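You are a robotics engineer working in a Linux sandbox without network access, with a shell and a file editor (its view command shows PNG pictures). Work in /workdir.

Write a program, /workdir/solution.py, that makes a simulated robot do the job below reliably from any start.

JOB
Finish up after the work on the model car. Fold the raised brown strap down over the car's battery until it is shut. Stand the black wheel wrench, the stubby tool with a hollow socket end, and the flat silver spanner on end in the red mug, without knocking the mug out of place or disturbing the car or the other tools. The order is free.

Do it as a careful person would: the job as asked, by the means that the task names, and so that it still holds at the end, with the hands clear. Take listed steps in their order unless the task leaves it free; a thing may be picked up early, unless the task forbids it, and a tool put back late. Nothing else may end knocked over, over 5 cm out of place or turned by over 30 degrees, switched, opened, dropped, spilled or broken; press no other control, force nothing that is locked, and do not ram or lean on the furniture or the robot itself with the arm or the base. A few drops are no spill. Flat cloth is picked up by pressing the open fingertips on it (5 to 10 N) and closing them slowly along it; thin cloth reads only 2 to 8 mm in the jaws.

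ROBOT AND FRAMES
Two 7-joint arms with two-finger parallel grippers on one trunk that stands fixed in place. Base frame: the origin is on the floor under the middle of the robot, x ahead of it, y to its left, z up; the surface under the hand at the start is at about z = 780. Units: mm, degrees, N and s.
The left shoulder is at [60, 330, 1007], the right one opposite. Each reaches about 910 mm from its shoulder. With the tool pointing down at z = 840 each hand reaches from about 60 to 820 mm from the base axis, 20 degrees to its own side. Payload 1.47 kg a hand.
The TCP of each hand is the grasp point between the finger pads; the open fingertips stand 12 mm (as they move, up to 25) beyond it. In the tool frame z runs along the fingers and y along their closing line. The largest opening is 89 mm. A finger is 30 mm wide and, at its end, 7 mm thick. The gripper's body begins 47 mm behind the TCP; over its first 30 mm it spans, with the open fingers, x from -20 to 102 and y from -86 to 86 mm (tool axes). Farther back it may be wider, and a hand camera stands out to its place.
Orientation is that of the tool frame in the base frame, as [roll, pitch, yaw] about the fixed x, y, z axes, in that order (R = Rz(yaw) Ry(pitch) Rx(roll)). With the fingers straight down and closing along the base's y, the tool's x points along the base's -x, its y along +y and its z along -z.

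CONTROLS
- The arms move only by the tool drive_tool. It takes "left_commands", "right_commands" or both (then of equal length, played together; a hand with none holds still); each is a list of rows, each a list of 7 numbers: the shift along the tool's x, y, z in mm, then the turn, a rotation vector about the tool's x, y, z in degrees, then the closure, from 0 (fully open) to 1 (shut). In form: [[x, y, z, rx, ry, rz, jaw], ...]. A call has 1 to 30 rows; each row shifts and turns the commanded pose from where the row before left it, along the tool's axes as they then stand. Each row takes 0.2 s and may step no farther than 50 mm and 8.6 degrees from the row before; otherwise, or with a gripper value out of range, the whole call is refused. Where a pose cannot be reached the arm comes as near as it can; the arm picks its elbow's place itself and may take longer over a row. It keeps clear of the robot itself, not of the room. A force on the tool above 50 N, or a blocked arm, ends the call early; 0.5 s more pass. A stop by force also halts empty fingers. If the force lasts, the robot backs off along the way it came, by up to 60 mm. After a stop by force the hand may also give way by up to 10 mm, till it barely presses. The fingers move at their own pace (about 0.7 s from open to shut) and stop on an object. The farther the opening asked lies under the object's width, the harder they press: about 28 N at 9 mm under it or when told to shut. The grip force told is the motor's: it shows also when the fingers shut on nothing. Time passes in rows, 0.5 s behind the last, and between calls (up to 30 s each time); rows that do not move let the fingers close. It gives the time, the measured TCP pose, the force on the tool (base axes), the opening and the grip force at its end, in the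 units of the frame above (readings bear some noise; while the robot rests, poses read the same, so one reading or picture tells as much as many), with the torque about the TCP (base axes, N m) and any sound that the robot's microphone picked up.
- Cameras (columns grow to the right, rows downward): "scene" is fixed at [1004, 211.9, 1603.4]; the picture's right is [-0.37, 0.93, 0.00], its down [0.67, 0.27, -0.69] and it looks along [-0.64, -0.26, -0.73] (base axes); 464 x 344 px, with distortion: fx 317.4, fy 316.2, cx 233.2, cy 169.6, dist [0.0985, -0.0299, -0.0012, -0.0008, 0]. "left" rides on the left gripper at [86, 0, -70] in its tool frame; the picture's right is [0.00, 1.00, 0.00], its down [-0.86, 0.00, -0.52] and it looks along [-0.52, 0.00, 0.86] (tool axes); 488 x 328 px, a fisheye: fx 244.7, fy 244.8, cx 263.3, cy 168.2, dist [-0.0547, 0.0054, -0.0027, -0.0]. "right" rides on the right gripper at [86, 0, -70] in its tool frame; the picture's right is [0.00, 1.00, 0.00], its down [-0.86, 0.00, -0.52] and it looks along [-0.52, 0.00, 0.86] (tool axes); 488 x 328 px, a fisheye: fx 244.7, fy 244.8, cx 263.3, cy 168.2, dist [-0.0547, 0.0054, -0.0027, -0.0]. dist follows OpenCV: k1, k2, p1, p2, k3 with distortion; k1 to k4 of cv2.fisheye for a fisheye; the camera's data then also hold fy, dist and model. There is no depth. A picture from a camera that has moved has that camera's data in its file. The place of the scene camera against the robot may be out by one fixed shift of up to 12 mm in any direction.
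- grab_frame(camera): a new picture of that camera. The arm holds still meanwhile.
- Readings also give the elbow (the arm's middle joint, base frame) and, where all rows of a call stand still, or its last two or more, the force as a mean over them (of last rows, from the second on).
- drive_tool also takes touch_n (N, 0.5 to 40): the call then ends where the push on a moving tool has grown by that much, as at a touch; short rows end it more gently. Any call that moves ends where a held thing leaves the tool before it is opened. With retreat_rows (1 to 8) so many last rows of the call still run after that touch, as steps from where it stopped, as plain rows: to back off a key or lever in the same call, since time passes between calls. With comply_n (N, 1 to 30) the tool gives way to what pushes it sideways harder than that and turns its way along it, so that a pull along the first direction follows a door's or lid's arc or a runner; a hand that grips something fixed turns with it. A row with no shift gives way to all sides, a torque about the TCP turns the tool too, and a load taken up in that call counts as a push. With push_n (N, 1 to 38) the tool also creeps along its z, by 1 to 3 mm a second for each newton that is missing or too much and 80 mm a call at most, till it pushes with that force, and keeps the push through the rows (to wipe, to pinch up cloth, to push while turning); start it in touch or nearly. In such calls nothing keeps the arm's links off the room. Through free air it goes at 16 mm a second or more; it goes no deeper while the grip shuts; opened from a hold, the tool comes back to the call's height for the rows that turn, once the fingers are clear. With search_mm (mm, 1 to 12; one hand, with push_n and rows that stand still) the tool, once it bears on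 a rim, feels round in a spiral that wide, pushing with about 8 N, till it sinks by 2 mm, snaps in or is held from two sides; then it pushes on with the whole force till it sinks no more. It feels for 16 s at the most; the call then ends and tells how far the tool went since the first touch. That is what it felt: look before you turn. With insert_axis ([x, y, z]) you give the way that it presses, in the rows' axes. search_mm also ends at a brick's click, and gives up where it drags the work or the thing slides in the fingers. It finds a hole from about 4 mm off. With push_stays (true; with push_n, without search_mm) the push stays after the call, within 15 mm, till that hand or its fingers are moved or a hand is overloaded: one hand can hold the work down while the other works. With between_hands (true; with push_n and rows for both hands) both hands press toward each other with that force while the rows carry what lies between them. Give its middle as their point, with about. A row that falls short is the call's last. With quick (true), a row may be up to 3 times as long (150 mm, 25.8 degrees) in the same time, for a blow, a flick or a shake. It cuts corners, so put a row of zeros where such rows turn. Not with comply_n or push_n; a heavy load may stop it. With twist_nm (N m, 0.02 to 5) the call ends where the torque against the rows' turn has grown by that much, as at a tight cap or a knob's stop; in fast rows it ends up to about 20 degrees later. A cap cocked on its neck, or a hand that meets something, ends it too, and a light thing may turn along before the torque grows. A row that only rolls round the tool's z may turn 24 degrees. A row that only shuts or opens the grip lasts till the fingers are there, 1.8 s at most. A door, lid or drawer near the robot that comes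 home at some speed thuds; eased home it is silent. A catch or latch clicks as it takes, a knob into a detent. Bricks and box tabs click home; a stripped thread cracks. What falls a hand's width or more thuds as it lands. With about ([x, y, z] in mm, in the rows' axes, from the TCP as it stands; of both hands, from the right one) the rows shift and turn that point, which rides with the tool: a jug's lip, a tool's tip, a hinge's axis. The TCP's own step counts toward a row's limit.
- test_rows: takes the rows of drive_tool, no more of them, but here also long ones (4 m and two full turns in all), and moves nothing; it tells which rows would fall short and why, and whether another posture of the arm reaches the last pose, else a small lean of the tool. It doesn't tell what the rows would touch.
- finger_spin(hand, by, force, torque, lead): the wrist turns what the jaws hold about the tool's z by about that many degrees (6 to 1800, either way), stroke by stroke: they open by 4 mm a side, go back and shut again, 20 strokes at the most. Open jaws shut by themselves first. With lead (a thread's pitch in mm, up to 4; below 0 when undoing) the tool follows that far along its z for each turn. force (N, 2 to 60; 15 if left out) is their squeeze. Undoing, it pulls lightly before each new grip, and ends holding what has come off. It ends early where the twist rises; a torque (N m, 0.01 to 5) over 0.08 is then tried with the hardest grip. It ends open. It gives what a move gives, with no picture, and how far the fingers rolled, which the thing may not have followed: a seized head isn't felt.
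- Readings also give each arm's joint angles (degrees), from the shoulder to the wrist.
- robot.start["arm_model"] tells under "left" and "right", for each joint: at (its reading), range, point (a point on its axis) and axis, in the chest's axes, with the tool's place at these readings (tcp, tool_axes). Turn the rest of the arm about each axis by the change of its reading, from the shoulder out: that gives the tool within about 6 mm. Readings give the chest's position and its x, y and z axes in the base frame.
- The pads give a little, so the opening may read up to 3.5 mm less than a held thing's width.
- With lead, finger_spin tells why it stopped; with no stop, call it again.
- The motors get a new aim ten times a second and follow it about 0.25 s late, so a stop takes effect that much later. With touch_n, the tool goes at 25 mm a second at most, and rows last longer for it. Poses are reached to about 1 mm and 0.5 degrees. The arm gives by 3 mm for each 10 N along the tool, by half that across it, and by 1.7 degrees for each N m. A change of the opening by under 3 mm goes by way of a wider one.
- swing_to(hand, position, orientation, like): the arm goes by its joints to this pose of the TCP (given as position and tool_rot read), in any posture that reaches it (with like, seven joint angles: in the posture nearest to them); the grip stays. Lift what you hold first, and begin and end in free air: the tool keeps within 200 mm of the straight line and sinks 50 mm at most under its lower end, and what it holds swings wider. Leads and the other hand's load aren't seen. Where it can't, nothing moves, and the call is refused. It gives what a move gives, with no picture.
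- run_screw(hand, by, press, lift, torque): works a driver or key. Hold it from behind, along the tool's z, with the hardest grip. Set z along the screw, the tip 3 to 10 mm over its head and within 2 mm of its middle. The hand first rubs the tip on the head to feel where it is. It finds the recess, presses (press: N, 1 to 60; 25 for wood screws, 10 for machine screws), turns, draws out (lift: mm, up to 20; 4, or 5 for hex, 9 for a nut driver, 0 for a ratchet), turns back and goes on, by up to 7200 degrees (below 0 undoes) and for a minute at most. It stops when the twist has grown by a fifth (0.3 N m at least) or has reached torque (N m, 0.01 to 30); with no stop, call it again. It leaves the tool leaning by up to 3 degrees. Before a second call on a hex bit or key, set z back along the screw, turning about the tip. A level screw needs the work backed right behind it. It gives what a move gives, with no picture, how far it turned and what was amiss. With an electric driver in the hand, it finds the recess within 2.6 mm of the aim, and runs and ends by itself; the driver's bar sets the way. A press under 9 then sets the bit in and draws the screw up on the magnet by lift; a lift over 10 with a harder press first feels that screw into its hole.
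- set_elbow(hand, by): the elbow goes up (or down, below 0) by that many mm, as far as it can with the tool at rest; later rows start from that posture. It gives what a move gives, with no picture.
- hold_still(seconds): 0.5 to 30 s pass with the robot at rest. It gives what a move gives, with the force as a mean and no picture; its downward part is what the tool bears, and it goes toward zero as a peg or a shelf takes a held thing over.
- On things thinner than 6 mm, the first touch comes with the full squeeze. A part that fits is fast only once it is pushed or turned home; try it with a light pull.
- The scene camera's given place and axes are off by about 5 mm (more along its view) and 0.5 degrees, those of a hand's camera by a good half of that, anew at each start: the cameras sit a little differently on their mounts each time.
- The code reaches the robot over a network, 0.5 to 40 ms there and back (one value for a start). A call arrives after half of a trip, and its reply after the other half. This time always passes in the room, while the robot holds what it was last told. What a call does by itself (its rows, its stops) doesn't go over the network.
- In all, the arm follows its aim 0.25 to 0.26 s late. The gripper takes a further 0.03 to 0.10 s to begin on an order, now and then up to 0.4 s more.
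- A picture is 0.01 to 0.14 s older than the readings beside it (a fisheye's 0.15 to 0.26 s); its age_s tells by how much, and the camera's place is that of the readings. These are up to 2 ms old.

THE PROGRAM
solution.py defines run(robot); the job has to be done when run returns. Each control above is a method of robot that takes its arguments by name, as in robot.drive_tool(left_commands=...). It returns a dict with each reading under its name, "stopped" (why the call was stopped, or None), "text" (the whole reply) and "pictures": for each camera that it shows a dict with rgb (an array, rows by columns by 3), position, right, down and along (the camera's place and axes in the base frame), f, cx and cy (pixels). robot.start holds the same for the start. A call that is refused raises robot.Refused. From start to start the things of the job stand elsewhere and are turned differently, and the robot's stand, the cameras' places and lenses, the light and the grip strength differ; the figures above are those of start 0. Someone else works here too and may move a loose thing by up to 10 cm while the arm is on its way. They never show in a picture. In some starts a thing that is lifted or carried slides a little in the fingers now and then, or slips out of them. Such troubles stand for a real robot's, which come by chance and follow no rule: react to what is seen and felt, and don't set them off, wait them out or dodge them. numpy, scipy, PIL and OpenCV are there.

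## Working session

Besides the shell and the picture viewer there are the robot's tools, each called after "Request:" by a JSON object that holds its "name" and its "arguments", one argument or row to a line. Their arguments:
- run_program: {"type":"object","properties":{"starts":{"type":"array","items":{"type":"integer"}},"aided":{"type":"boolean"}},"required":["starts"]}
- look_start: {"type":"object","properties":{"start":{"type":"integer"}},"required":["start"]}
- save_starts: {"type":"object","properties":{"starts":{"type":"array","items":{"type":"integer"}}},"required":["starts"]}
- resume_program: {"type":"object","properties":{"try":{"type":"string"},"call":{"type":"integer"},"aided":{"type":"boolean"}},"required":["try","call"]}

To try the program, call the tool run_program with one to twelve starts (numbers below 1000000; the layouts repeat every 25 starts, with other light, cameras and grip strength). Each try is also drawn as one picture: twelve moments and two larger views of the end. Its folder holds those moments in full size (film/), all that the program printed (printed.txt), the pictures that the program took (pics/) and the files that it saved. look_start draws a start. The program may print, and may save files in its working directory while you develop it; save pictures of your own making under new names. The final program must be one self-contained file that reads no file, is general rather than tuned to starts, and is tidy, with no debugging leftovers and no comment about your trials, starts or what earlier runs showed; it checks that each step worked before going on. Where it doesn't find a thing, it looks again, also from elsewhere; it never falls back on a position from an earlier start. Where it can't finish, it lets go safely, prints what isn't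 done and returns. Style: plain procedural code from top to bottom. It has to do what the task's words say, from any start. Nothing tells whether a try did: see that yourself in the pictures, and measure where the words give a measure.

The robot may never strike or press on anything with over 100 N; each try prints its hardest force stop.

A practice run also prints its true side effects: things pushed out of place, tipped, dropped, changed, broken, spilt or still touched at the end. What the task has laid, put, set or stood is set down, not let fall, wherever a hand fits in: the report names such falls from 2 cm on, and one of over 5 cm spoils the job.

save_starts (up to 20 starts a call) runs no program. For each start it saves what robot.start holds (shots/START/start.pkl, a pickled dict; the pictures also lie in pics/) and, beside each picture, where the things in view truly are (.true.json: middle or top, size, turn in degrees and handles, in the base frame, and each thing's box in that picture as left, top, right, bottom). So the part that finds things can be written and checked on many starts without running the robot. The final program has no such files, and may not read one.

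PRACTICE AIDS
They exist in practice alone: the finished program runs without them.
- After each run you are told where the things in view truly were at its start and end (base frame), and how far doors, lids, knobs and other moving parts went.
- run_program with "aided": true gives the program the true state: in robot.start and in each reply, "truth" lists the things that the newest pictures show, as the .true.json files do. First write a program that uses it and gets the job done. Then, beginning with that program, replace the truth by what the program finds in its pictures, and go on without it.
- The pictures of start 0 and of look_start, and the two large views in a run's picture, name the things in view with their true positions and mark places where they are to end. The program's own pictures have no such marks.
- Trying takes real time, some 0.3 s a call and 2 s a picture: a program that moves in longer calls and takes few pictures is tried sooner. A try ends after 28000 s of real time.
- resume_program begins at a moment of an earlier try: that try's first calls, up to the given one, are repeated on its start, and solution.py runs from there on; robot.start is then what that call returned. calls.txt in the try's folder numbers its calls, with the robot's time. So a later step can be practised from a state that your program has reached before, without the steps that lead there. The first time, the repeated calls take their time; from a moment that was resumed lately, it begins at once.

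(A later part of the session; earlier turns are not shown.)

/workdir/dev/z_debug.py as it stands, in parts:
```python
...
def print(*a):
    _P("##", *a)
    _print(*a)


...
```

Request:
{"name": "run_program", "arguments": {
  "starts": [200,201,203,206,208,209,210,211,213,214,215,216],
  "aided": false
}}

```text
start 200: the program ran to its end; ended at 204 s after 102 calls; force stops 0; side effects: none; picture: runs/017_start200/film.png
truly, at the start (base frame, mm): wheel wrench middle [413.0, -136.0, 793.0], turned 171.0 degrees; mug middle [231.0, 15.0, 827.0], turned 82.0 degrees; car stand middle [742.0, 34.0, 818.0], turned -90.0 degrees; spanner middle [428.0, 19.0, 784.0], turned -107.0 degrees; left battery strap middle [703.0, -58.0, 953.0], turned to 60.0 degrees (shut 0.0, open 100.0); marker pen middle [290.0, 230.0, 789.0], turned -90.0 degrees; front left wheel nut middle [600.0, 204.0, 880.0], turned -90.0 degrees; rear left body pad middle [650.0, -184.0, 955.0], turned to -0.0 degrees (shut -12.0, open 12.0); front left wheel middle [622.0, 204.0, 880.0], turned -90.0 degrees; front left tyre warmer middle [622.0, 204.0, 879.0], turned -90.0 degrees; front left steering knuckle middle [632.0, 204.0, 882.0], turned to 0.0 degrees (shut -18.0, open 18.0); rear left wheel nut middle [600.0, -126.0, 880.0], turned -90.0 degrees; rear left wheel middle [622.0, -126.0, 880.0], turned -90.0 degrees; rear left tyre warmer middle [621.0, -126.0, 879.0], turned -90.0 degrees; front left body pad middle [690.0, 287.0, 922.0], turned to -0.0 degrees (shut -12.0, open 12.0); motor fan rotor middle [679.0, 100.0, 876.0], turned to 0.0 degrees (shut 0.0, open 360.0)
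truly, at the end (base frame, mm): wheel wrench middle [210.0, -1.0, 850.0], turned 93.0 degrees; mug middle [231.0, 15.0, 827.0], turned 82.0 degrees; car stand middle [742.0, 34.0, 818.0], turned -90.0 degrees; spanner middle [256.0, 12.0, 869.0], turned 35.0 degrees; left battery strap middle [704.0, -15.0, 881.0], turned to -0.0 degrees (shut 0.0, open 100.0)
truly, parts that move: left battery strap turns from 0 (shut) to 100 (open) degrees: 60 at the start, -0 to 60 on the way, -0 at the end; rear left body pad turns from -12 (shut) to 12 (open) degrees: -0 at the start, -0 to -0 on the way, -0 at the end; front left steering knuckle turns from -18 (shut) to 18 (open) degrees: 0 at the start, 0 to 0 on the way, 0 at the end; front left body pad turns from -12 (shut) to 12 (open) degrees: -0 at the start, -0 to -0 on the way, -0 at the end; motor fan rotor turns from 0 (shut) to 360 (open) degrees: 0 at the start, 0 to 0 on the way, -0 at the end; rear right body pad turns from -12 (shut) to 12 (open) degrees: -0 at the start, -0 to -0 on the way, -0 at the end; right battery strap turns from 0 (shut) to 100 (open) degrees: -0 at the start, -0 to -0 on the way, -0 at the end; middle body pad turns from -4 (shut) to 44 (open) degrees: -0 at the start, -0 to -0 on the way, -0 at the end
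The strap is shut and both tools stand in the mug.

start 201: the program ran to its end; ended at 238 s after 119 calls; force stops 0; side effects: none; picture: runs/017_start201/film.png
truly, at the start (base frame, mm): wheel wrench middle [383.0, -315.0, 793.0], turned -97.0 degrees; mug middle [247.0, -137.0, 827.0], turned -36.0 degrees; car stand middle [742.0, 84.0, 818.0], turned -90.0 degrees; spanner middle [361.0, 25.0, 784.0], turned 84.0 degrees; left battery strap middle [704.0, -8.0, 953.0], turned to 60.0 degrees (shut 0.0, open 100.0); rear left body pad middle [650.0, -134.0, 955.0], turned to -0.0 degrees (shut -12.0, open 12.0); rear left wheel nut middle [600.0, -76.0, 880.0], turned -90.0 degrees; rear left wheel middle [622.0, -76.0, 880.0], turned -90.0 degrees; rear left tyre warmer middle [621.0, -76.0, 879.0], turned -90.0 degrees; front left wheel nut middle [600.0, 254.0, 880.0], turned -90.0 degrees; front left wheel middle [622.0, 254.0, 880.0], turned -90.0 degrees; front left tyre warmer middle [622.0, 254.0, 879.0], turned -90.0 degrees; front left steering knuckle middle [632.0, 254.0, 882.0], turned to 0.0 degrees (shut -18.0, open 18.0); black battery plug middle [689.0, 96.0, 888.0], turned -90.0 degrees; motor fan rotor middle [679.0, 150.0, 876.0], turned to 0.0 degrees (shut 0.0, open 360.0); hex driver middle [603.0, -320.0, 792.0], turned -2.0 degrees
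truly, at the end (base frame, mm): wheel wrench middle [219.0, -134.0, 850.0], turned -157.0 degrees; mug middle [247.0, -137.0, 827.0], turned -36.0 degrees; car stand middle [742.0, 84.0, 818.0], turned -90.0 degrees; spanner middle [254.0, -103.0, 870.0], turned 43.0 degrees; left battery strap middle [704.0, 35.0, 881.0], turned to -0.0 degrees (shut 0.0, open 100.0)
truly, parts that move: left battery strap turns from 0 (shut) to 100 (open) degrees: 60 at the start, -0 to 60 on the way, -0 at the end; rear left body pad turns from -12 (shut) to 12 (open) degrees: -0 at the start, -0 to -0 on the way, -0 at the end; front left steering knuckle turns from -18 (shut) to 18 (open) degrees: 0 at the start, 0 to 0 on the way, 0 at the end; motor fan rotor turns from 0 (shut) to 360 (open) degrees: 0 at the start, 0 to 0 on the way, -0 at the end; rear right body pad turns from -12 (shut) to 12 (open) degrees: -0 at the start, -0 to -0 on the way, -0 at the end; right battery strap turns from 0 (shut) to 100 (open) degrees: -0 at the start, -0 to -0 on the way, -0 at the end; front left wheel hub turns from 0 (shut) to 360 (open) degrees: -0 at the start, -0 to -0 on the way, -0 at the end; rear left wheel hub turns from 0 (shut) to 360 (open) degrees: 0 at the start, 0 to 0 on the way, 0 at the end
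Wrench: the wrench has moved
The strap is shut and both tools stand in the mug.

start 203: the program ran to its end; ended at 216 s after 105 calls; force stops 0; side effects: none; picture: runs/017_start203/film.png
truly, at the start (base frame, mm): wheel wrench middle [375.0, -397.0, 793.0], turned -53.0 degrees; mug middle [393.0, -106.0, 827.0], turned -115.0 degrees; car stand middle [792.0, -16.0, 818.0], turned -90.0 degrees; spanner middle [514.0, 236.0, 784.0], turned 104.0 degrees; left battery strap middle [753.0, -108.0, 953.0], turned to 60.0 degrees (shut 0.0, open 100.0); rear left wheel nut middle [650.0, -176.0, 880.0], turned -90.0 degrees; rear left body pad middle [700.0, -234.0, 955.0], turned to -0.0 degrees (shut -12.0, open 12.0); rear left wheel middle [672.0, -176.0, 880.0], turned -90.0 degrees; rear left tyre warmer middle [671.0, -176.0, 879.0], turned -90.0 degrees
truly, at the end (base frame, mm): wheel wrench middle [387.0, -106.0, 850.0], turned 64.0 degrees; mug middle [393.0, -107.0, 827.0], turned -115.0 degrees; car stand middle [792.0, -16.0, 818.0], turned -90.0 degrees; spanner middle [421.0, -69.0, 869.0], turned 41.0 degrees; left battery strap middle [754.0, -65.0, 881.0], turned to -0.0 degrees (shut 0.0, open 100.0)
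truly, parts that move: left battery strap turns from 0 (shut) to 100 (open) degrees: 60 at the start, -0 to 60 on the way, -0 at the end; rear left body pad turns from -12 (shut) to 12 (open) degrees: -0 at the start, -0 to -0 on the way, -0 at the end; rear right body pad turns from -12 (shut) to 12 (open) degrees: -0 at the start, -0 to -0 on the way, -0 at the end; right battery strap turns from 0 (shut) to 100 (open) degrees: -0 at the start, -0 to -0 on the way, -0 at the end; motor fan rotor turns from 0 (shut) to 360 (open) degrees: 0 at the start, 0 to 0 on the way, -0 at the end; middle body pad turns from -4 (shut) to 44 (open) degrees: -0 at the start, -0 to -0 on the way, -0 at the end; front left steering knuckle turns from -18 (shut) to 18 (open) degrees: 0 at the start, 0 to 0 on the way, 0 at the end; front left wheel hub turns from 0 (shut) to 360 (open) degrees: -0 at the start, -0 to -0 on the way, -0 at the end
The strap is shut and both tools stand in the mug.

start 206: the program ran to its end; ended at 246 s after 123 calls; force stops 0; side effects: none; picture: runs/017_start206/film.png
truly, at the start (base frame, mm): wheel wrench middle [282.0, -90.0, 793.0], turned -108.0 degrees; mug middle [420.0, -205.0, 827.0], turned 19.0 degrees; car stand middle [792.0, 34.0, 818.0], turned -90.0 degrees; spanner middle [460.0, 435.0, 784.0], turned -93.0 degrees; left battery strap middle [753.0, -58.0, 953.0], turned to 60.0 degrees (shut 0.0, open 100.0); rear left body pad middle [700.0, -184.0, 955.0], turned to -0.0 degrees (shut -12.0, open 12.0); rear left wheel nut middle [650.0, -126.0, 880.0], turned -90.0 degrees; rear left wheel middle [672.0, -126.0, 880.0], turned -90.0 degrees; marker pen middle [340.0, 230.0, 789.0], turned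 -90.0 degrees; rear left tyre warmer middle [671.0, -126.0, 879.0], turned -90.0 degrees; front left wheel nut middle [650.0, 204.0, 880.0], turned -90.0 degrees
truly, at the end (base frame, mm): wheel wrench middle [396.0, -228.0, 850.0], turned 126.0 degrees; mug middle [420.0, -205.0, 827.0], turned 19.0 degrees; car stand middle [792.0, 34.0, 818.0], turned -90.0 degrees; spanner middle [402.0, -181.0, 869.0], turned 91.0 degrees; left battery strap middle [754.0, -15.0, 881.0], turned to -0.0 degrees (shut 0.0, open 100.0)
truly, parts that move: left battery strap turns from 0 (shut) to 100 (open) degrees: 60 at the start, -0 to 60 on the way, -0 at the end; rear left body pad turns from -12 (shut) to 12 (open) degrees: -0 at the start, -0 to -0 on the way, -0 at the end; rear right body pad turns from -12 (shut) to 12 (open) degrees: -0 at the start, -0 to -0 on the way, -0 at the end; right battery strap turns from 0 (shut) to 100 (open) degrees: -0 at the start, -0 to -0 on the way, -0 at the end; motor fan rotor turns from 0 (shut) to 360 (open) degrees: 0 at the start, 0 to 0 on the way, -0 at the end; middle body pad turns from -4 (shut) to 44 (open) degrees: -0 at the start, -0 to -0 on the way, -0 at the end; rear left wheel hub turns from 0 (shut) to 360 (open) degrees: 0 at the start, 0 to 0 on the way, 0 at the end; front left steering knuckle turns from -18 (shut) to 18 (open) degrees: 0 at the start, 0 to 0 on the way, 0 at the end
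Wrench: the wrench has moved
The strap is shut and both tools stand in the mug.

start 208: the program ran to its end; ended at 252 s after 122 calls; force stops 0; side effects: none; picture: runs/017_start208/film.png
truly, at the start (base frame, mm): wheel wrench middle [472.0, -302.0, 793.0], turned 16.0 degrees; mug middle [370.0, -138.0, 827.0], turned -168.0 degrees; car stand middle [792.0, 34.0, 818.0], turned -90.0 degrees; spanner middle [443.0, 369.0, 784.0], turned 65.0 degrees; left battery strap middle [753.0, -58.0, 953.0], turned to 60.0 degrees (shut 0.0, open 100.0); marker pen middle [340.0, 230.0, 789.0], turned -90.0 degrees; rear left body pad middle [700.0, -184.0, 955.0], turned to -0.0 degrees (shut -12.0, open 12.0); front left wheel middle [672.0, 204.0, 880.0], turned -90.0 degrees; front left tyre warmer middle [672.0, 204.0, 879.0], turned -90.0 degrees; rear left wheel middle [672.0, -126.0, 880.0], turned -90.0 degrees; front left steering knuckle middle [682.0, 204.0, 882.0], turned to 0.0 degrees (shut -18.0, open 18.0); rear left tyre warmer middle [671.0, -126.0, 879.0], turned -90.0 degrees
truly, at the end (base frame, mm): wheel wrench middle [385.0, -152.0, 850.0], turned 88.0 degrees; mug middle [370.0, -138.0, 827.0], turned -168.0 degrees; car stand middle [792.0, 34.0, 818.0], turned -90.0 degrees; spanner middle [414.0, -114.0, 873.0], turned 39.0 degrees; left battery strap middle [754.0, -15.0, 881.0], turned to -0.0 degrees (shut 0.0, open 100.0)
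truly, parts that move: left battery strap turns from 0 (shut) to 100 (open) degrees: 60 at the start, -0 to 60 on the way, -0 at the end; rear left body pad turns from -12 (shut) to 12 (open) degrees: -0 at the start, -0 to -0 on the way, -0 at the end; front left steering knuckle turns from -18 (shut) to 18 (open) degrees: 0 at the start, 0 to 0 on the way, 0 at the end; rear right body pad turns from -12 (shut) to 12 (open) degrees: -0 at the start, -0 to -0 on the way, -0 at the end; right battery strap turns from 0 (shut) to 100 (open) degrees: -0 at the start, -0 to -0 on the way, -0 at the end; motor fan rotor turns from 0 (shut) to 360 (open) degrees: 0 at the start, 0 to 0 on the way, -0 at the end; middle body pad turns from -4 (shut) to 44 (open) degrees: -0 at the start, -0 to -0 on the way, -0 at the end; front left wheel hub turns from 0 (shut) to 360 (open) degrees: -0 at the start, -0 to -0 on the way, -0 at the end
Wrench: the wrench has moved
The strap is shut and both tools stand in the mug.

start 209: the program ran to its end; ended at 213 s after 104 calls; force stops 0; side effects: none; picture: runs/017_start209/film.png
truly, at the start (base frame, mm): wheel wrench middle [232.0, -11.0, 793.0], turned 84.0 degrees; mug middle [417.0, 81.0, 827.0], turned -180.0 degrees; car stand middle [742.0, 84.0, 818.0], turned -90.0 degrees; spanner middle [403.0, 218.0, 784.0], turned -158.0 degrees; left battery strap middle [704.0, -8.0, 953.0], turned to 60.0 degrees (shut 0.0, open 100.0); rear left body pad middle [650.0, -134.0, 955.0], turned to -0.0 degrees (shut -12.0, open 12.0); rear left wheel nut middle [600.0, -76.0, 880.0], turned -90.0 degrees; rear left wheel middle [622.0, -76.0, 880.0], turned -90.0 degrees; rear left tyre warmer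 middle [621.0, -76.0, 879.0], turned -90.0 degrees; front left wheel nut middle [600.0, 254.0, 880.0], turned -90.0 degrees; battery pack middle [704.0, 30.0, 867.0], turned -90.0 degrees; marker pen middle [290.0, 280.0, 789.0], turned -90.0 degrees; front left wheel middle [622.0, 254.0, 880.0], turned -90.0 degrees; front left tyre warmer middle [622.0, 254.0, 879.0], turned -90.0 degrees; front left steering knuckle middle [632.0, 254.0, 882.0], turned to 0.0 degrees (shut -18.0, open 18.0); motor fan rotor middle [679.0, 150.0, 876.0], turned to 0.0 degrees (shut 0.0, open 360.0)
truly, at the end (base frame, mm): wheel wrench middle [437.0, 101.0, 850.0], turned -156.0 degrees; mug middle [417.0, 81.0, 827.0], turned -180.0 degrees; car stand middle [742.0, 84.0, 818.0], turned -90.0 degrees; spanner middle [445.0, 50.0, 872.0], turned -78.0 degrees; left battery strap middle [704.0, 35.0, 881.0], turned to -0.0 degrees (shut 0.0, open 100.0)
truly, parts that move: left battery strap turns from 0 (shut) to 100 (open) degrees: 60 at the start, -0 to 60 on the way, -0 at the end; rear left body pad turns from -12 (shut) to 12 (open) degrees: -0 at the start, -0 to -0 on the way, -0 at the end; front left steering knuckle turns from -18 (shut) to 18 (open) degrees: 0 at the start, 0 to 0 on the way, 0 at the end; motor fan rotor turns from 0 (shut) to 360 (open) degrees: 0 at the start, 0 to 0 on the way, -0 at the end; rear right body pad turns from -12 (shut) to 12 (open) degrees: -0 at the start, -0 to -0 on the way, -0 at the end; right battery strap turns from 0 (shut) to 100 (open) degrees: -0 at the start, -0 to -0 on the way, -0 at the end; middle body pad turns from -4 (shut) to 44 (open) degrees: -0 at the start, -0 to -0 on the way, -0 at the end; rear left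 wheel hub turns from 0 (shut) to 360 (open) degrees: 0 at the start, 0 to 0 on the way, 0 at the end
The strap is shut and both tools stand in the mug.

start 210: the program ran to its end; ended at 344 s after 171 calls; force stops 0; side effects: none; picture: runs/017_start210/film.png
truly, at the start (base frame, mm): wheel wrench middle [400.0, -303.0, 793.0], turned -141.0 degrees; mug middle [360.0, -134.0, 827.0], turned 67.0 degrees; car stand middle [792.0, -16.0, 818.0], turned -90.0 degrees; spanner middle [469.0, 323.0, 784.0], turned -27.0 degrees; left battery strap middle [753.0, -108.0, 953.0], turned to 60.0 degrees (shut 0.0, open 100.0); marker pen middle [340.0, 180.0, 789.0], turned -90.0 degrees; front left wheel middle [672.0, 154.0, 880.0], turned -90.0 degrees; front left tyre warmer middle [672.0, 154.0, 879.0], turned -90.0 degrees; rear left body pad middle [700.0, -234.0, 955.0], turned to -0.0 degrees (shut -12.0, open 12.0); front left steering knuckle middle [682.0, 154.0, 882.0], turned to 0.0 degrees (shut -18.0, open 18.0)
truly, at the end (base frame, mm): wheel wrench middle [352.0, -167.0, 850.0], turned 138.0 degrees; mug middle [360.0, -133.0, 827.0], turned 67.0 degrees; car stand middle [792.0, -16.0, 818.0], turned -90.0 degrees; spanner middle [372.0, -154.0, 864.0], turned 160.0 degrees; left battery strap middle [754.0, -65.0, 881.0], turned to -0.0 degrees (shut 0.0, open 100.0)
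truly, parts that move: left battery strap turns from 0 (shut) to 100 (open) degrees: 60 at the start, -0 to 60 on the way, -0 at the end; rear left body pad turns from -12 (shut) to 12 (open) degrees: -0 at the start, -0 to -0 on the way, -0 at the end; front left steering knuckle turns from -18 (shut) to 18 (open) degrees: 0 at the start, 0 to 0 on the way, 0 at the end; rear right body pad turns from -12 (shut) to 12 (open) degrees: -0 at the start, -0 to -0 on the way, -0 at the end; right battery strap turns from 0 (shut) to 100 (open) degrees: -0 at the start, -0 to -0 on the way, -0 at the end; motor fan rotor turns from 0 (shut) to 360 (open) degrees: 0 at the start, 0 to 0 on the way, -0 at the end; front left wheel hub turns from 0 (shut) to 360 (open) degrees: -0 at the start, -0 to -0 on the way, -0 at the end; rear left wheel hub turns from 0 (shut) to 360 (open) degrees: 0 at the start, 0 to 0 on the way, 0 at the end
Wrench: the wrench slipped out of the fingers
Spanner: the spanner slipped out of the fingers
Spanner: the spanner slipped out of the fingers
Spanner: the spanner was not found
The strap is shut and both tools stand in the mug.

start 211: the program ran to its end; ended at 210 s after 105 calls; force stops 0; side effects: none; picture: runs/017_start211/film.png
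truly, at the start (base frame, mm): wheel wrench middle [434.0, -400.0, 793.0], turned -56.0 degrees; mug middle [333.0, 73.0, 827.0], turned -179.0 degrees; car stand middle [742.0, 35.0, 818.0], turned -90.0 degrees; spanner middle [432.0, 218.0, 784.0], turned -120.0 degrees; left battery strap middle [704.0, -58.0, 953.0], turned to 60.0 degrees (shut 0.0, open 100.0); rear left body pad middle [650.0, -184.0, 955.0], turned to -0.0 degrees (shut -12.0, open 12.0); rear left wheel middle [622.0, -126.0, 880.0], turned -90.0 degrees; rear left tyre warmer middle [622.0, -126.0, 879.0], turned -90.0 degrees; front left wheel nut middle [600.0, 204.0, 880.0], turned -90.0 degrees; front left wheel middle [622.0, 204.0, 880.0], turned -90.0 degrees; front left tyre warmer middle [622.0, 204.0, 879.0], turned -90.0 degrees; front left steering knuckle middle [632.0, 204.0, 882.0], turned to 0.0 degrees (shut -18.0, open 18.0); marker pen middle [290.0, 230.0, 789.0], turned -90.0 degrees
truly, at the end (base frame, mm): wheel wrench middle [336.0, 66.0, 850.0], turned -27.0 degrees; mug middle [333.0, 73.0, 827.0], turned -179.0 degrees; car stand middle [742.0, 34.0, 818.0], turned -90.0 degrees; spanner middle [378.0, 91.0, 872.0], turned -146.0 degrees; left battery strap middle [704.0, -15.0, 881.0], turned to -0.0 degrees (shut 0.0, open 100.0)
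truly, parts that move: left battery strap turns from 0 (shut) to 100 (open) degrees: 60 at the start, -0 to 60 on the way, -0 at the end; rear left body pad turns from -12 (shut) to 12 (open) degrees: -0 at the start, -0 to -0 on the way, -0 at the end; front left steering knuckle turns from -18 (shut) to 18 (open) degrees: 0 at the start, 0 to 0 on the way, 0 at the end; rear right body pad turns from -12 (shut) to 12 (open) degrees: -0 at the start, -0 to -0 on the way, -0 at the end; right battery strap turns from 0 (shut) to 100 (open) degrees: -0 at the start, -0 to -0 on the way, -0 at the end; motor fan rotor turns from 0 (shut) to 360 (open) degrees: 0 at the start, 0 to 0 on the way, 0 at the end; middle body pad turns from -4 (shut) to 44 (open) degrees: -0 at the start, -0 to -0 on the way, -0 at the end; rear left wheel hub turns from 0 (shut) to 360 (open) degrees: 0 at the start, 0 to 0 on the way, 0 at the end
The strap is shut and both tools stand in the mug.

start 213: the program ran to its end; ended at 351 s after 172 calls; force stops 0; side effects: none; picture: runs/017_start213/film.png
truly, at the start (base frame, mm): wheel wrench middle [209.0, -206.0, 793.0], turned -94.0 degrees; mug middle [321.0, -120.0, 827.0], turned -162.0 degrees; car stand middle [742.0, 84.0, 818.0], turned -90.0 degrees; spanner middle [348.0, 331.0, 784.0], turned -103.0 degrees; left battery strap middle [704.0, -8.0, 953.0], turned to 60.0 degrees (shut 0.0, open 100.0); rear left body pad middle [650.0, -134.0, 955.0], turned to -0.0 degrees (shut -12.0, open 12.0); front left wheel nut middle [600.0, 254.0, 880.0], turned -90.0 degrees; marker pen middle [290.0, 280.0, 789.0], turned -90.0 degrees; front left wheel middle [622.0, 254.0, 880.0], turned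 -90.0 degrees; front left tyre warmer middle [622.0, 254.0, 879.0], turned -90.0 degrees; front left steering knuckle middle [632.0, 254.0, 882.0], turned to 0.0 degrees (shut -18.0, open 18.0); rear left wheel middle [622.0, -76.0, 880.0], turned -90.0 degrees; rear left tyre warmer middle [621.0, -76.0, 879.0], turned -90.0 degrees; motor fan rotor middle [679.0, 150.0, 876.0], turned to 0.0 degrees (shut 0.0, open 360.0); black battery plug middle [689.0, 96.0, 888.0], turned -90.0 degrees; front left body pad middle [690.0, 337.0, 922.0], turned to -0.0 degrees (shut -12.0, open 12.0)
truly, at the end (base frame, mm): wheel wrench middle [321.0, -120.0, 850.0], turned -165.0 degrees; mug middle [321.0, -120.0, 827.0], turned -162.0 degrees; car stand middle [742.0, 84.0, 818.0], turned -90.0 degrees; spanner middle [363.0, -94.0, 872.0], turned 46.0 degrees; left battery strap middle [704.0, 35.0, 881.0], turned to -0.0 degrees (shut 0.0, open 100.0)
truly, parts that move: left battery strap turns from 0 (shut) to 100 (open) degrees: 60 at the start, -0 to 60 on the way, -0 at the end; rear left body pad turns from -12 (shut) to 12 (open) degrees: -0 at the start, -0 to -0 on the way, -0 at the end; front left steering knuckle turns from -18 (shut) to 18 (open) degrees: 0 at the start, 0 to 0 on the way, 0 at the end; motor fan rotor turns from 0 (shut) to 360 (open) degrees: 0 at the start, 0 to 0 on the way, -0 at the end; front left body pad turns from -12 (shut) to 12 (open) degrees: -0 at the start, -0 to -0 on the way, -0 at the end; right battery strap turns from 0 (shut) to 100 (open) degrees: -0 at the start, -0 to -0 on the way, -0 at the end; rear right body pad turns from -12 (shut) to 12 (open) degrees: -0 at the start, -0 to -0 on the way, -0 at the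 end; front left wheel hub turns from 0 (shut) to 360 (open) degrees: -0 at the start, -0 to -0 on the way, -0 at the end
Spanner: the spanner has moved
Spanner: the left arm fell short of its way
The strap is shut and both tools stand in the mug.

start 214: the program ran to its end; ended at 204 s after 103 calls; force stops 0; side effects: none; picture: runs/017_start214/film.png
truly, at the start (base frame, mm): wheel wrench middle [296.0, -223.0, 793.0], turned 30.0 degrees; mug middle [324.0, -9.0, 827.0], turned -162.0 degrees; car stand middle [792.0, -16.0, 818.0], turned -90.0 degrees; spanner middle [404.0, 266.0, 784.0], turned -99.0 degrees; left battery strap middle [753.0, -108.0, 953.0], turned to 60.0 degrees (shut 0.0, open 100.0); rear left body pad middle [700.0, -234.0, 955.0], turned to -0.0 degrees (shut -12.0, open 12.0); marker pen middle [340.0, 180.0, 789.0], turned -90.0 degrees
truly, at the end (base frame, mm): wheel wrench middle [325.0, -10.0, 850.0], turned -166.0 degrees; mug middle [324.0, -9.0, 827.0], turned -162.0 degrees; car stand middle [792.0, -16.0, 818.0], turned -90.0 degrees; spanner middle [357.0, 26.0, 873.0], turned 58.0 degrees; left battery strap middle [754.0, -65.0, 881.0], turned to -0.0 degrees (shut 0.0, open 100.0)
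truly, parts that move: left battery strap turns from 0 (shut) to 100 (open) degrees: 60 at the start, -0 to 60 on the way, -0 at the end; rear left body pad turns from -12 (shut) to 12 (open) degrees: -0 at the start, -0 to -0 on the way, -0 at the end; right battery strap turns from 0 (shut) to 100 (open) degrees: -0 at the start, -0 to -0 on the way, -0 at the end; motor fan rotor turns from 0 (shut) to 360 (open) degrees: 0 at the start, 0 to 0 on the way, -0 at the end; rear right body pad turns from -12 (shut) to 12 (open) degrees: -0 at the start, -0 to -0 on the way, -0 at the end; front left wheel hub turns from 0 (shut) to 360 (open) degrees: -0 at the start, -0 to -0 on the way, -0 at the end; front left steering knuckle turns from -18 (shut) to 18 (open) degrees: 0 at the start, 0 to 0 on the way, 0 at the end; rear left wheel hub turns from 0 (shut) to 360 (open) degrees: 0 at the start, 0 to 0 on the way, 0 at the end
The strap is shut and both tools stand in the mug.

start 215: the program ran to its end; ended at 276 s after 148 calls; force stops 0; side effects: none; picture: runs/017_start215/film.png
truly, at the start (base frame, mm): wheel wrench middle [416.0, -225.0, 793.0], turned -130.0 degrees; mug middle [493.0, 9.0, 827.0], turned 97.0 degrees; car stand middle [792.0, 34.0, 818.0], turned -90.0 degrees; spanner middle [323.0, 104.0, 784.0], turned -161.0 degrees; left battery strap middle [753.0, -58.0, 953.0], turned to 60.0 degrees (shut 0.0, open 100.0); marker pen middle [340.0, 230.0, 789.0], turned -90.0 degrees; front left wheel nut middle [650.0, 204.0, 880.0], turned -90.0 degrees; rear left body pad middle [700.0, -184.0, 955.0], turned to -0.0 degrees (shut -12.0, open 12.0); front left wheel middle [672.0, 204.0, 880.0], turned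 -90.0 degrees; front left tyre warmer middle [672.0, 204.0, 879.0], turned -90.0 degrees; front left steering knuckle middle [682.0, 204.0, 882.0], turned to 0.0 degrees (shut -18.0, open 18.0); rear left wheel middle [672.0, -126.0, 880.0], turned -90.0 degrees; rear left tyre warmer middle [671.0, -126.0, 879.0], turned -90.0 degrees
truly, at the end (base frame, mm): wheel wrench middle [510.0, 0.0, 850.0], turned 151.0 degrees; mug middle [493.0, 9.0, 827.0], turned 97.0 degrees; car stand middle [792.0, 34.0, 818.0], turned -90.0 degrees; spanner middle [496.0, -42.0, 873.0], turned -91.0 degrees; left battery strap middle [754.0, -15.0, 881.0], turned to -0.0 degrees (shut 0.0, open 100.0)
truly, parts that move: left battery strap turns from 0 (shut) to 100 (open) degrees: 60 at the start, -0 to 60 on the way, -0 at the end; rear left body pad turns from -12 (shut) to 12 (open) degrees: -0 at the start, -0 to -0 on the way, -0 at the end; front left steering knuckle turns from -18 (shut) to 18 (open) degrees: 0 at the start, 0 to 0 on the way, 0 at the end; rear right body pad turns from -12 (shut) to 12 (open) degrees: -0 at the start, -0 to -0 on the way, -0 at the end; right battery strap turns from 0 (shut) to 100 (open) degrees: -0 at the start, -0 to -0 on the way, -0 at the end; motor fan rotor turns from 0 (shut) to 360 (open) degrees: 0 at the start, 0 to 0 on the way, -0 at the end; middle body pad turns from -4 (shut) to 44 (open) degrees: -0 at the start, -0 to -0 on the way, -0 at the end; front left wheel hub turns from 0 (shut) to 360 (open) degrees: -0 at the start, -0 to -0 on the way, -0 at the end
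Wrench: the wrench slipped out of the fingers
Spanner: the spanner slipped out of the fingers
The strap is shut and both tools stand in the mug.

start 216: the program ran to its end; ended at 210 s after 104 calls; force stops 0; side effects: none; picture: runs/017_start216/film.png
truly, at the start (base frame, mm): wheel wrench middle [430.0, -115.0, 793.0], turned 57.0 degrees; mug middle [319.0, -175.0, 827.0], turned -106.0 degrees; car stand middle [742.0, 34.0, 818.0], turned -90.0 degrees; spanner middle [324.0, 49.0, 784.0], turned 95.0 degrees; left battery strap middle [703.0, -58.0, 953.0], turned to 60.0 degrees (shut 0.0, open 100.0); front left wheel nut middle [600.0, 204.0, 880.0], turned -90.0 degrees; rear left body pad middle [650.0, -184.0, 955.0], turned to -0.0 degrees (shut -12.0, open 12.0); marker pen middle [290.0, 230.0, 789.0], turned -90.0 degrees; front left wheel middle [622.0, 204.0, 880.0], turned -90.0 degrees; front left tyre warmer middle [622.0, 204.0, 879.0], turned -90.0 degrees; front left steering knuckle middle [632.0, 204.0, 882.0], turned to 0.0 degrees (shut -18.0, open 18.0); rear left wheel nut middle [600.0, -126.0, 880.0], turned -90.0 degrees; rear left wheel middle [622.0, -126.0, 880.0], turned -90.0 degrees; rear left tyre warmer middle [621.0, -126.0, 879.0], turned -90.0 degrees; motor fan rotor middle [679.0, 100.0, 876.0], turned to 0.0 degrees (shut 0.0, open 360.0); black battery plug middle [689.0, 46.0, 888.0], turned -90.0 degrees
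truly, at the end (base frame, mm): wheel wrench middle [312.0, -169.0, 850.0], turned -75.0 degrees; mug middle [319.0, -175.0, 827.0], turned -106.0 degrees; car stand middle [742.0, 34.0, 818.0], turned -90.0 degrees; spanner middle [355.0, -161.0, 871.0], turned -2.0 degrees; left battery strap middle [704.0, -15.0, 881.0], turned to -0.0 degrees (shut 0.0, open 100.0)
truly, parts that move: left battery strap turns from 0 (shut) to 100 (open) degrees: 60 at the start, -0 to 60 on the way, -0 at the end; rear left body pad turns from -12 (shut) to 12 (open) degrees: -0 at the start, -0 to -0 on the way, -0 at the end; front left steering knuckle turns from -18 (shut) to 18 (open) degrees: 0 at the start, 0 to 0 on the way, 0 at the end; motor fan rotor turns from 0 (shut) to 360 (open) degrees: 0 at the start, 0 to 0 on the way, -0 at the end; rear right body pad turns from -12 (shut) to 12 (open) degrees: -0 at the start, -0 to -0 on the way, -0 at the end; right battery strap turns from 0 (shut) to 100 (open) degrees: -0 at the start, -0 to -0 on the way, -0 at the end; middle body pad turns from -4 (shut) to 44 (open) degrees: -0 at the start, -0 to -0 on the way, -0 at the end; rear left wheel hub turns from 0 (shut) to 360 (open) degrees: 0 at the start, 0 to 0 on the way, 0 at the end
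The strap is shut and both tools stand in the mug.
```

View /workdir/runs/017_start210/film.png

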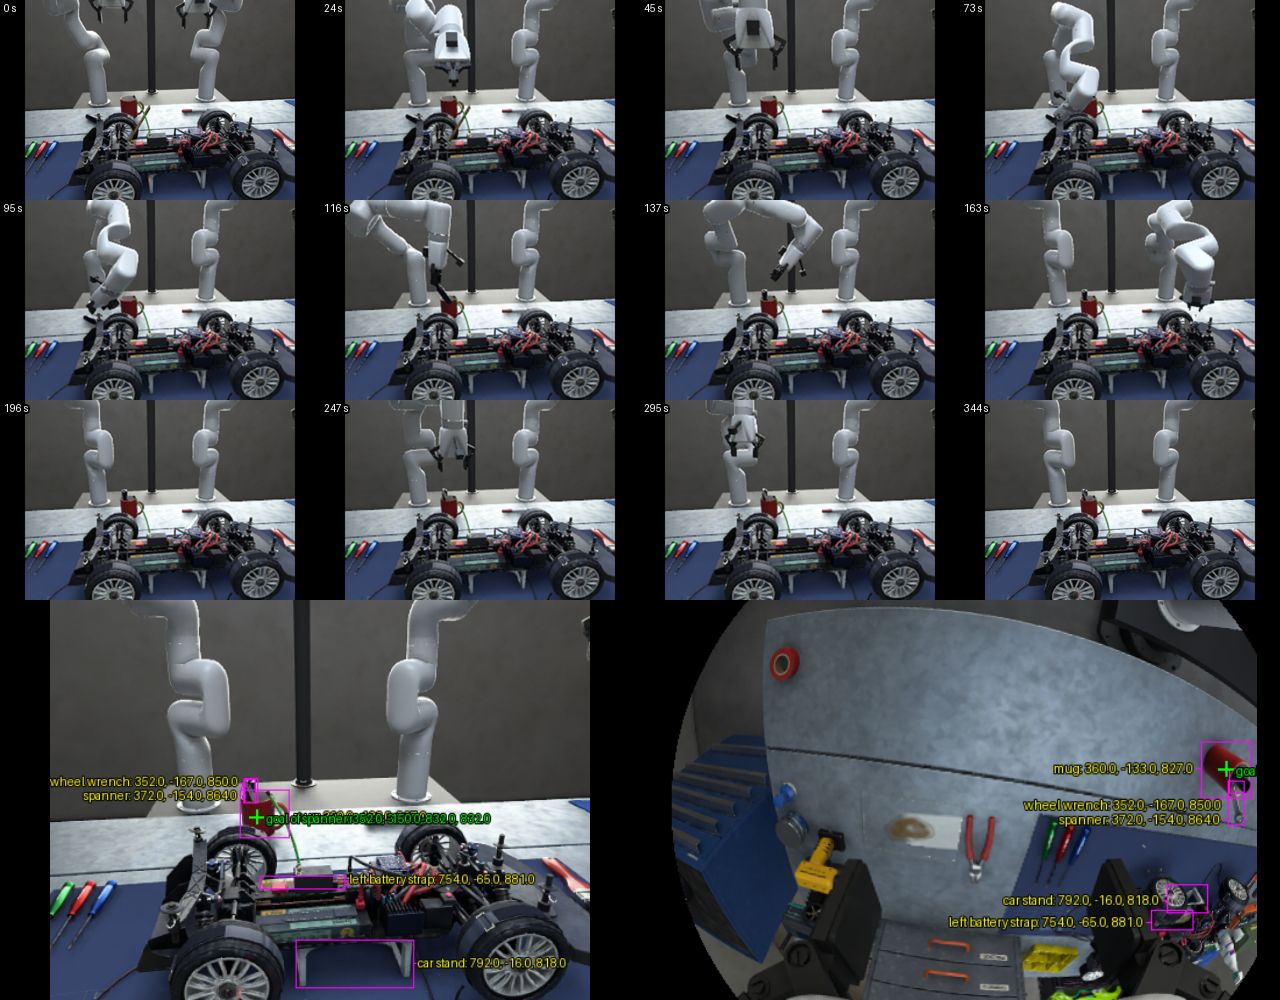

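View /workdir/runs/017_start213/film.png

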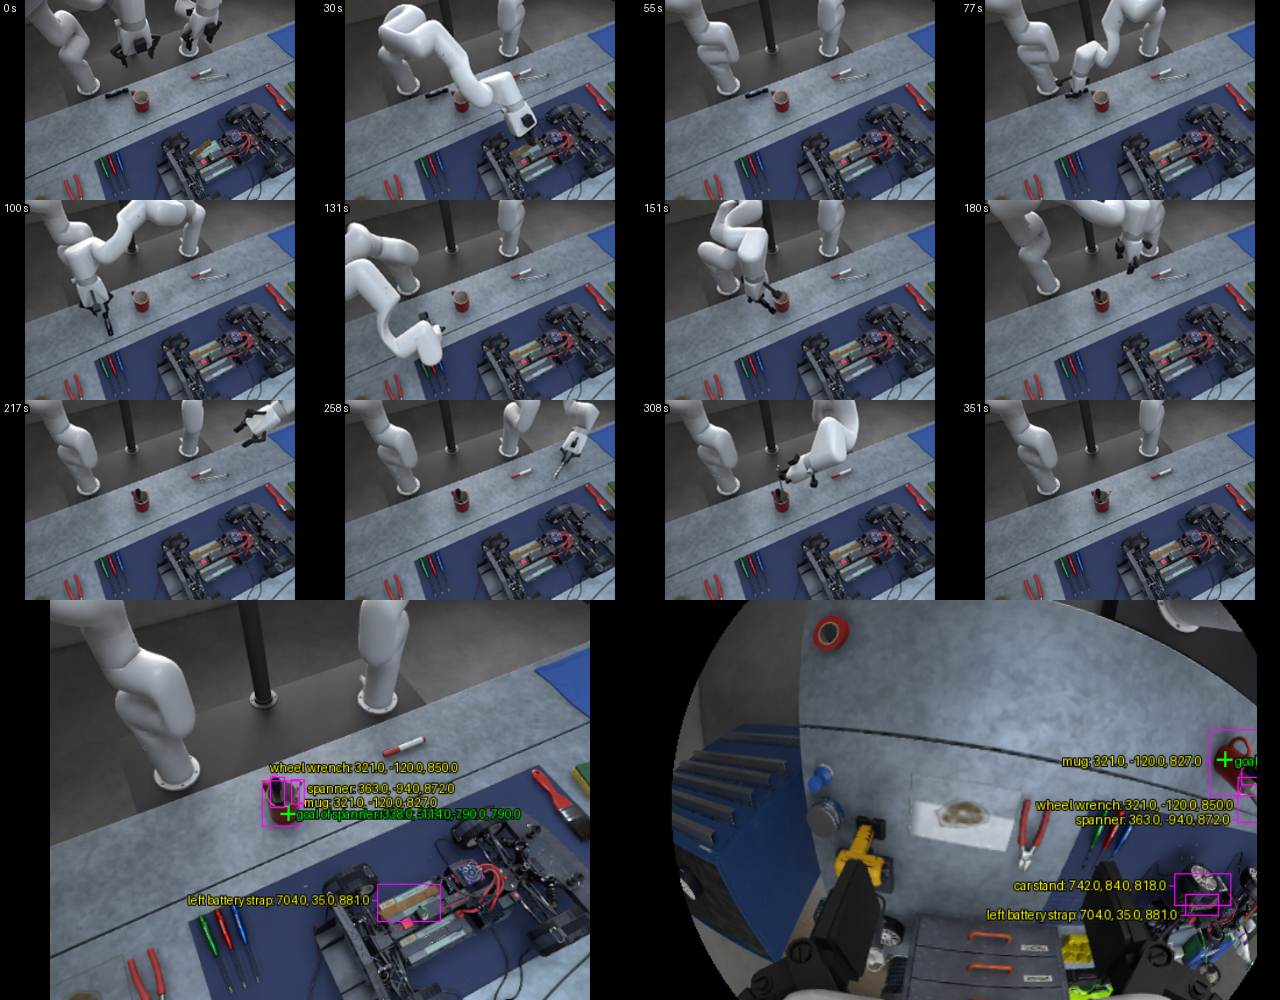

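```bash
cd /workdir/runs; ls 017_start210 017_start210/film; cut -c1-200 017_start210/calls.txt | sed -n 1,175p | awk '{print}' | cut -c1-110 | tail -135
```

```text
017_start210:
calls.txt
film
film.png
pics
printed.txt
solution.py

017_start210/film:
00_0s.png
01_24s.png
02_45s.png
03_73s.png
04_95s.png
05_116s.png
06_137s.png
07_163s.png
08_196s.png
09_247s.png
10_295s.png
11_344s.png
37 76.8 s drive_tool
38 77.9 s drive_tool
39 77.9 s test_rows
40 79.2 s drive_tool
41 80.5 s drive_tool
42 82.4 s swing_to
43 83.5 s drive_tool
44 83.5 s grab_frame
45 88.3 s swing_to
46 88.3 s grab_frame
47 92.1 s test_rows
48 93.2 s drive_tool
49 95.0 s drive_tool
50 95.0 s grab_frame
51 97.7 s drive_tool
52 97.7 s grab_frame
53 100.3 s drive_tool
54 103.1 s drive_tool
55 103.9 s drive_tool
56 105.0 s drive_tool
57 105.0 s grab_frame
58 106.4 s drive_tool
59 107.9 s drive_tool
60 109.5 s test_rows
61 116.0 s drive_tool
62 116.9 s drive_tool
63 117.0 s grab_frame
64 117.7 s test_rows
65 120.0 s drive_tool
66 120.0 s grab_frame
67 122.2 s drive_tool
68 122.2 s grab_frame
69 126.1 s drive_tool
70 126.1 s grab_frame
71 129.7 s drive_tool
72 132.3 s drive_tool
73 133.2 s drive_tool
74 135.5 s drive_tool
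75 135.7 s test_rows
76 137.0 s drive_tool
77 138.1 s drive_tool
78 141.2 s swing_to
79 142.3 s drive_tool
80 142.3 s grab_frame
81 144.5 s swing_to
82 144.6 s grab_frame
83 146.9 s swing_to
84 146.9 s grab_frame
85 154.8 s swing_to
86 156.9 s swing_to
87 157.0 s grab_frame
88 160.4 s test_rows
89 161.7 s drive_tool
90 163.4 s drive_tool
91 163.4 s grab_frame
92 166.8 s drive_tool
93 166.8 s grab_frame
94 169.9 s drive_tool
95 172.6 s drive_tool
96 173.3 s drive_tool
97 174.4 s drive_tool
98 174.5 s grab_frame
99 176.6 s drive_tool
100 178.3 s drive_tool
101 180.1 s test_rows
102 184.0 s drive_tool
103 185.1 s drive_tool
104 185.2 s test_rows
105 186.5 s drive_tool
106 187.4 s drive_tool
107 188.9 s swing_to
108 190.1 s drive_tool
109 190.1 s grab_frame
110 196.4 s swing_to
111 199.7 s swing_to
112 199.7 s grab_frame
113 204.4 s test_rows
114 205.6 s drive_tool
115 207.3 s drive_tool
116 207.3 s grab_frame
117 210.8 s drive_tool
118 210.8 s grab_frame
119 214.2 s drive_tool
120 217.2 s drive_tool
121 217.9 s drive_tool
122 219.1 s drive_tool
123 219.1 s grab_frame
124 221.5 s drive_tool
125 223.0 s drive_tool
126 225.8 s test_rows
127 232.4 s drive_tool
128 233.3 s drive_tool
129 233.3 s grab_frame
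130 234.7 s test_rows
131 237.3 s drive_tool
132 238.4 s drive_tool
133 241.0 s swing_to
134 242.1 s drive_tool
135 242.1 s grab_frame
136 244.6 s swing_to
137 244.6 s grab_frame
138 247.4 s swing_to
139 247.4 s grab_frame
140 261.9 s swing_to
141 261.9 s grab_frame
142 264.1 s swing_to
143 264.1 s grab_frame
144 266.6 s swing_to
145 266.7 s grab_frame
146 277.2 s swing_to
147 277.2 s grab_frame
148 279.9 s swing_to
149 279.9 s grab_frame
150 282.0 s swing_to
151 282.0 s grab_frame
152 294.7 s swing_to
153 294.7 s grab_frame
154 298.9 s swing_to
155 298.9 s grab_frame
156 303.2 s swing_to
157 303.2 s grab_frame
158 308.3 s swing_to
159 308.3 s grab_frame
160 312.9 s swing_to
161 312.9 s grab_frame
162 317.6 s swing_to
163 319.1 s swing_to
164 319.1 s grab_frame
165 322.5 s swing_to
166 322.5 s grab_frame
167 325.2 s swing_to
168 325.2 s grab_frame
169 330.6 s swing_to
170 330.7 s grab_frame
171 344.2 s swing_to
```

```bash
cd /workdir/runs/017_start210; ls pics | grep png | tr '\n' ' '; cat printed.txt; python3 - <<'E'
import glob,cv2,numpy as np
fs=sorted(glob.glob('pics/*.png'))
print(len(fs))
E
```

```text
000_left.png 000_right.png 000_scene.png 004_right.png 006_right.png 009_right.png 024_right.png 026_right.png 028_right.png 031_right.png 036_right.png 038_right.png 045_right.png 055_right.png 058_right.png 063_right.png 065_right.png 071_right.png 079_right.png 082_right.png 085_right.png 087_right.png 099_right.png 102_right.png 104_right.png 108_left.png 113_left.png 115_left.png 121_left.png 133_left.png 137_right.png 142_right.png 144_right.png 150_right.png 157_right.png 163_right.png 165_right.png 168_right.png 171_right.png 173_right.png 175_right.png 178_right.png 180_right.png 182_right.png 185_right.png 187_right.png 189_right.png 191_right.png 194_right.png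 197_left.png 199_left.png 201_left.png 204_left.png Wrench: the wrench slipped out of the fingers
Spanner: the spanner slipped out of the fingers
Spanner: the spanner slipped out of the fingers
Spanner: the spanner was not found
The strap is shut and both tools stand in the mug.
53
```

```bash
cd /workdir; cat dev/z_debug.py; cat L; ls dev
```

```text
# ======== development logging
import pickle as _pk, time as _tm, traceback as _tb
np.set_printoptions(precision=1, suppress=True, linewidth=170)
_D = {"truth": {}, "n": 0, "t": 0.0, "calls": 0, "log": []}
_TN = {"wrench": "wheel wrench", "spanner": "spanner"}


class _Spy:
    def __init__(self, robot):
        self._r = robot
        self.start, self.Refused = robot.start, robot.Refused
        self._take(robot.start)

    def _take(self, r):
        for t in r.get("truth") or []:
            _D["truth"][t["name"]] = dict(t, seen_at=_D["calls"])
        _D["t"] = r.get("time", _D["t"])

    def __getattr__(self, name):
        f = getattr(self._r, name)

        def g(**k):
            r = f(**k)
            _D["calls"] += 1
            self._take(r)
            if name == "grab_frame":
                _D["n"] += 1
                _D["rgb"] = r["pictures"][k["camera"]]["rgb"]
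            if r.get("stopped") and "as much as" not in r["stopped"]:
                _P("   STOP", name, r["stopped"][:200])
            if r.get("heard"):
                _P("   HEARD", r["heard"])
            return r
        return g


def _P(*a):
    with open("log.txt", "a") as f:
        _print(f"[{_D['calls']:3d} {_D['t']:5.0f}s]", *a, file=f)


_print = print


def print(*a):
    _P("##", *a)
    _print(*a)


def _true_mug():
    t = _D["truth"].get("mug")
    return None if t is None else np.array(t["centre"][:2]) - 18.6 * heading(t["yaw"])[:2]


def _wrap(name, after):
    f = globals()[name]

    def g(*a, **k):
        t0 = _tm.process_time()
        r = f(*a, **k)
        after(r, _tm.process_time() - t0, *a, **k)
        return r
    globals()[name] = g


def _after_look(view, dt, job, hand, *a, **k):
    view["n"] = _D["n"]
    if job["cameras"][hand]["rating"] != _D.get("cam" + hand):
        _D["cam" + hand] = job["cameras"][hand]["rating"]
        _P(f"  camera {hand} {job['cameras'][hand]['shift']} r={_D['cam' + hand]:.2f}")
    small = {k: v for k, v in view.items() if k != "planes"}
    _pk.dump({"view": small, "rgb": _D["rgb"], "opening": opening_of(job, hand), "hand": hand, "truth": _D["truth"], "calls": _D["calls"],
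              "held": job["held"][hand], "camera": job["cameras"][hand], "scene": job["scene"]}, open(f"v{_D['n']:03d}.pkl", "wb"))


def _after_tool(r, dt, view, name, *a, **k):
    t = _D["truth"].get(_TN[name])
    e = "" if t is None else f"err {r[0][:2] - t['centre'][:2]} {wrap(r[0][2] - t['yaw']):.1f}"
    _P(f"  v{view.get('n', 0)} find {name} {r[0]} r={r[1]:.2f} {e} {dt:.1f}s")


def _after_mug(r, dt, view, *a, **k):
    t = _true_mug()
    _P(f"  v{view.get('n', 0)} mug {r[0]} r={r[1]:.2f}", "" if t is None else f"err {r[0] - t}", f"{dt:.1f}s")


def _true_axis(t):
    return np.array(t["centre"])


def _after_held(r, dt, view, held, *a, **k):
    t = _D["truth"].get(_TN[held["name"]])
    tip, axis = r[0][:3], held_axis(r[0])
    c = view["tcp"] + view["tool_axes"] @ (tip - axis * LENGTH[held["name"]] / 2)
    e = "" if t is None else f"err(tool) {view['tool_axes'].T @ (c - t['centre'])} tilt {t.get('tilt')} true(tool) {view['tool_axes'].T @ (t['centre'] - view['tcp'])}"
    _P(f"  v{view.get('n', 0)} held {held['name']} d={r[0] - held['fit']} reach {(tip - held['grip']) @ axis:.0f} r={r[1]:.2f} {e} {dt:.1f}s")


def _after_standing(r, dt, views, name, mug, *a, **k):
    t = _D["truth"].get(_TN[name])
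    d = r[0][1] - r[0][0]
    e = "" if t is None else f"err {r[0].mean(0) - t['centre']} tilt {t.get('tilt')}"
    _P(f"  v{views[0].get('n', 0)} standing {name} foot {r[0][0][:2] - mug} lean {np.degrees(np.arccos(d[2] / np.linalg.norm(d))):.0f} to {bearing(d):.0f} r={r[1]:.2f} {e} {dt:.1f}s")


def _after_strap(r, dt, *a, **k):
    t = _D["truth"].get("left battery strap")
    e = "" if t is None else f"err {on_car(r[0], HINGE)[0] - t['pivot']} now {t.get('now')}"
    _P(f"  strap car {r[0]} angle {r[1]:.1f} r={r[2]:.2f} {e} {dt:.1f}s")


def _after_drive(r, dt, job, hand, way, mm=0, degrees=0, touch=None, **k):
    _P(f"drive {hand} -> {pose_of(job, hand)} told {np.array(way[-1])}" if r else f"drive {hand} -> {pose_of(job, hand)}", "TOUCH" if r else "",
       f"F {job['reading'][hand + '_wrist_force']} op {opening_of(job, hand)}")


_wrap("look", _after_look)
_wrap("find_tool", _after_tool)
_wrap("find_mug", _after_mug)
_fit_mug = fit_mug


def fit_mug(view, guess):
    import sys
    r = _fit_mug(view, guess)
    if sys._getframe(1).f_code.co_name != "<genexpr>" or sys._getframe(2).f_code.co_name == "inspect_mug":
        _after_mug(r, 0.0, view)
    return r


_wrap("fit_held", _after_held)
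_wrap("fit_standing", _after_standing)
_wrap("fit_strap", _after_strap)
_wrap("drive", _after_drive)
_wrap("swing", lambda r, dt, job, hand, *a, **k: _P(f"swing {hand} -> {pose_of(job, hand)} q {joints_of(job, hand)}"))
_wrap("set_fingers", lambda r, dt, job, hand, o: _P(f"fingers {hand} {o} -> {opening_of(job, hand)}"))
_wrap("best_spot", lambda r, dt, *a, **k: __import__("sys")._getframe(2).f_code.co_name == "lower_into_mug" and _P("  spot", r[0], f"lean {r[1]:.0f} worth {r[2]:.1f}"))
_wrap("choose_grip", lambda p, dt, *a, **k: _P(f"  grip {p['hand']} end {p['held']['end']} fit {p['held']['fit']} open {p['opening']} merit {p['merit']:.1f} stand {p['held']['can stand']} {dt:.1f}s"))
_wrap("plan_stand", lambda p, dt, *a, **k: _P("  stand", [(int(y), round(float(m), 1)) for y, m in p[:5]], f"{dt:.1f}s"))
_run = run


def run(robot):
    try:
        _run(_Spy(robot))
    except Exception:
        print(_tb.format_exc())
#!/bin/bash
# L run [grep-args]: compact log
cut -c1-${W:-165} /workdir/runs/$1*/log.txt | grep -v "fingers \(left\|right\)\|   stand \[\|camera "
__pycache__
base.py
crop.py
ed.py
explore_tools.py
final_v1.py
kin.py
mont.py
off.py
probe1.py
src_v1
summ.py
sumst.py
t1.py
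t10.py
t11.py
t12.py
t13.py
t14.py
t15.py
t16.py
t17.py
t18.py
t19.py
t2.py
t20.py
t21.py
t22.py
t23.py
t24.py
t25.py
t26.py
t27.py
t28.py
t29.py
t3.py
t30.py
t4.py
t5.py
t6.py
t7.py
t8.py
t9.py
vis0.py
vv.py
z_debug.py
z_rim.py
```

```bash
cd /workdir/runs/017_start210/pics; python3 - <<'E'
import cv2,numpy as np
ns=['121_left','133_left','137_right','150_right','157_right','163_right','165_right','168_right','199_left']
ims=[]
for n in ns:
    im=cv2.imread(n+'.png'); cv2.putText(im,n,(5,18),0,0.6,(0,255,255),2); ims.append(im)
cv2.imwrite('/tmp/m210.png',np.vstack([np.hstack(ims[i:i+3]) for i in (0,3,6)]))
E
```

```text
(no output)
```

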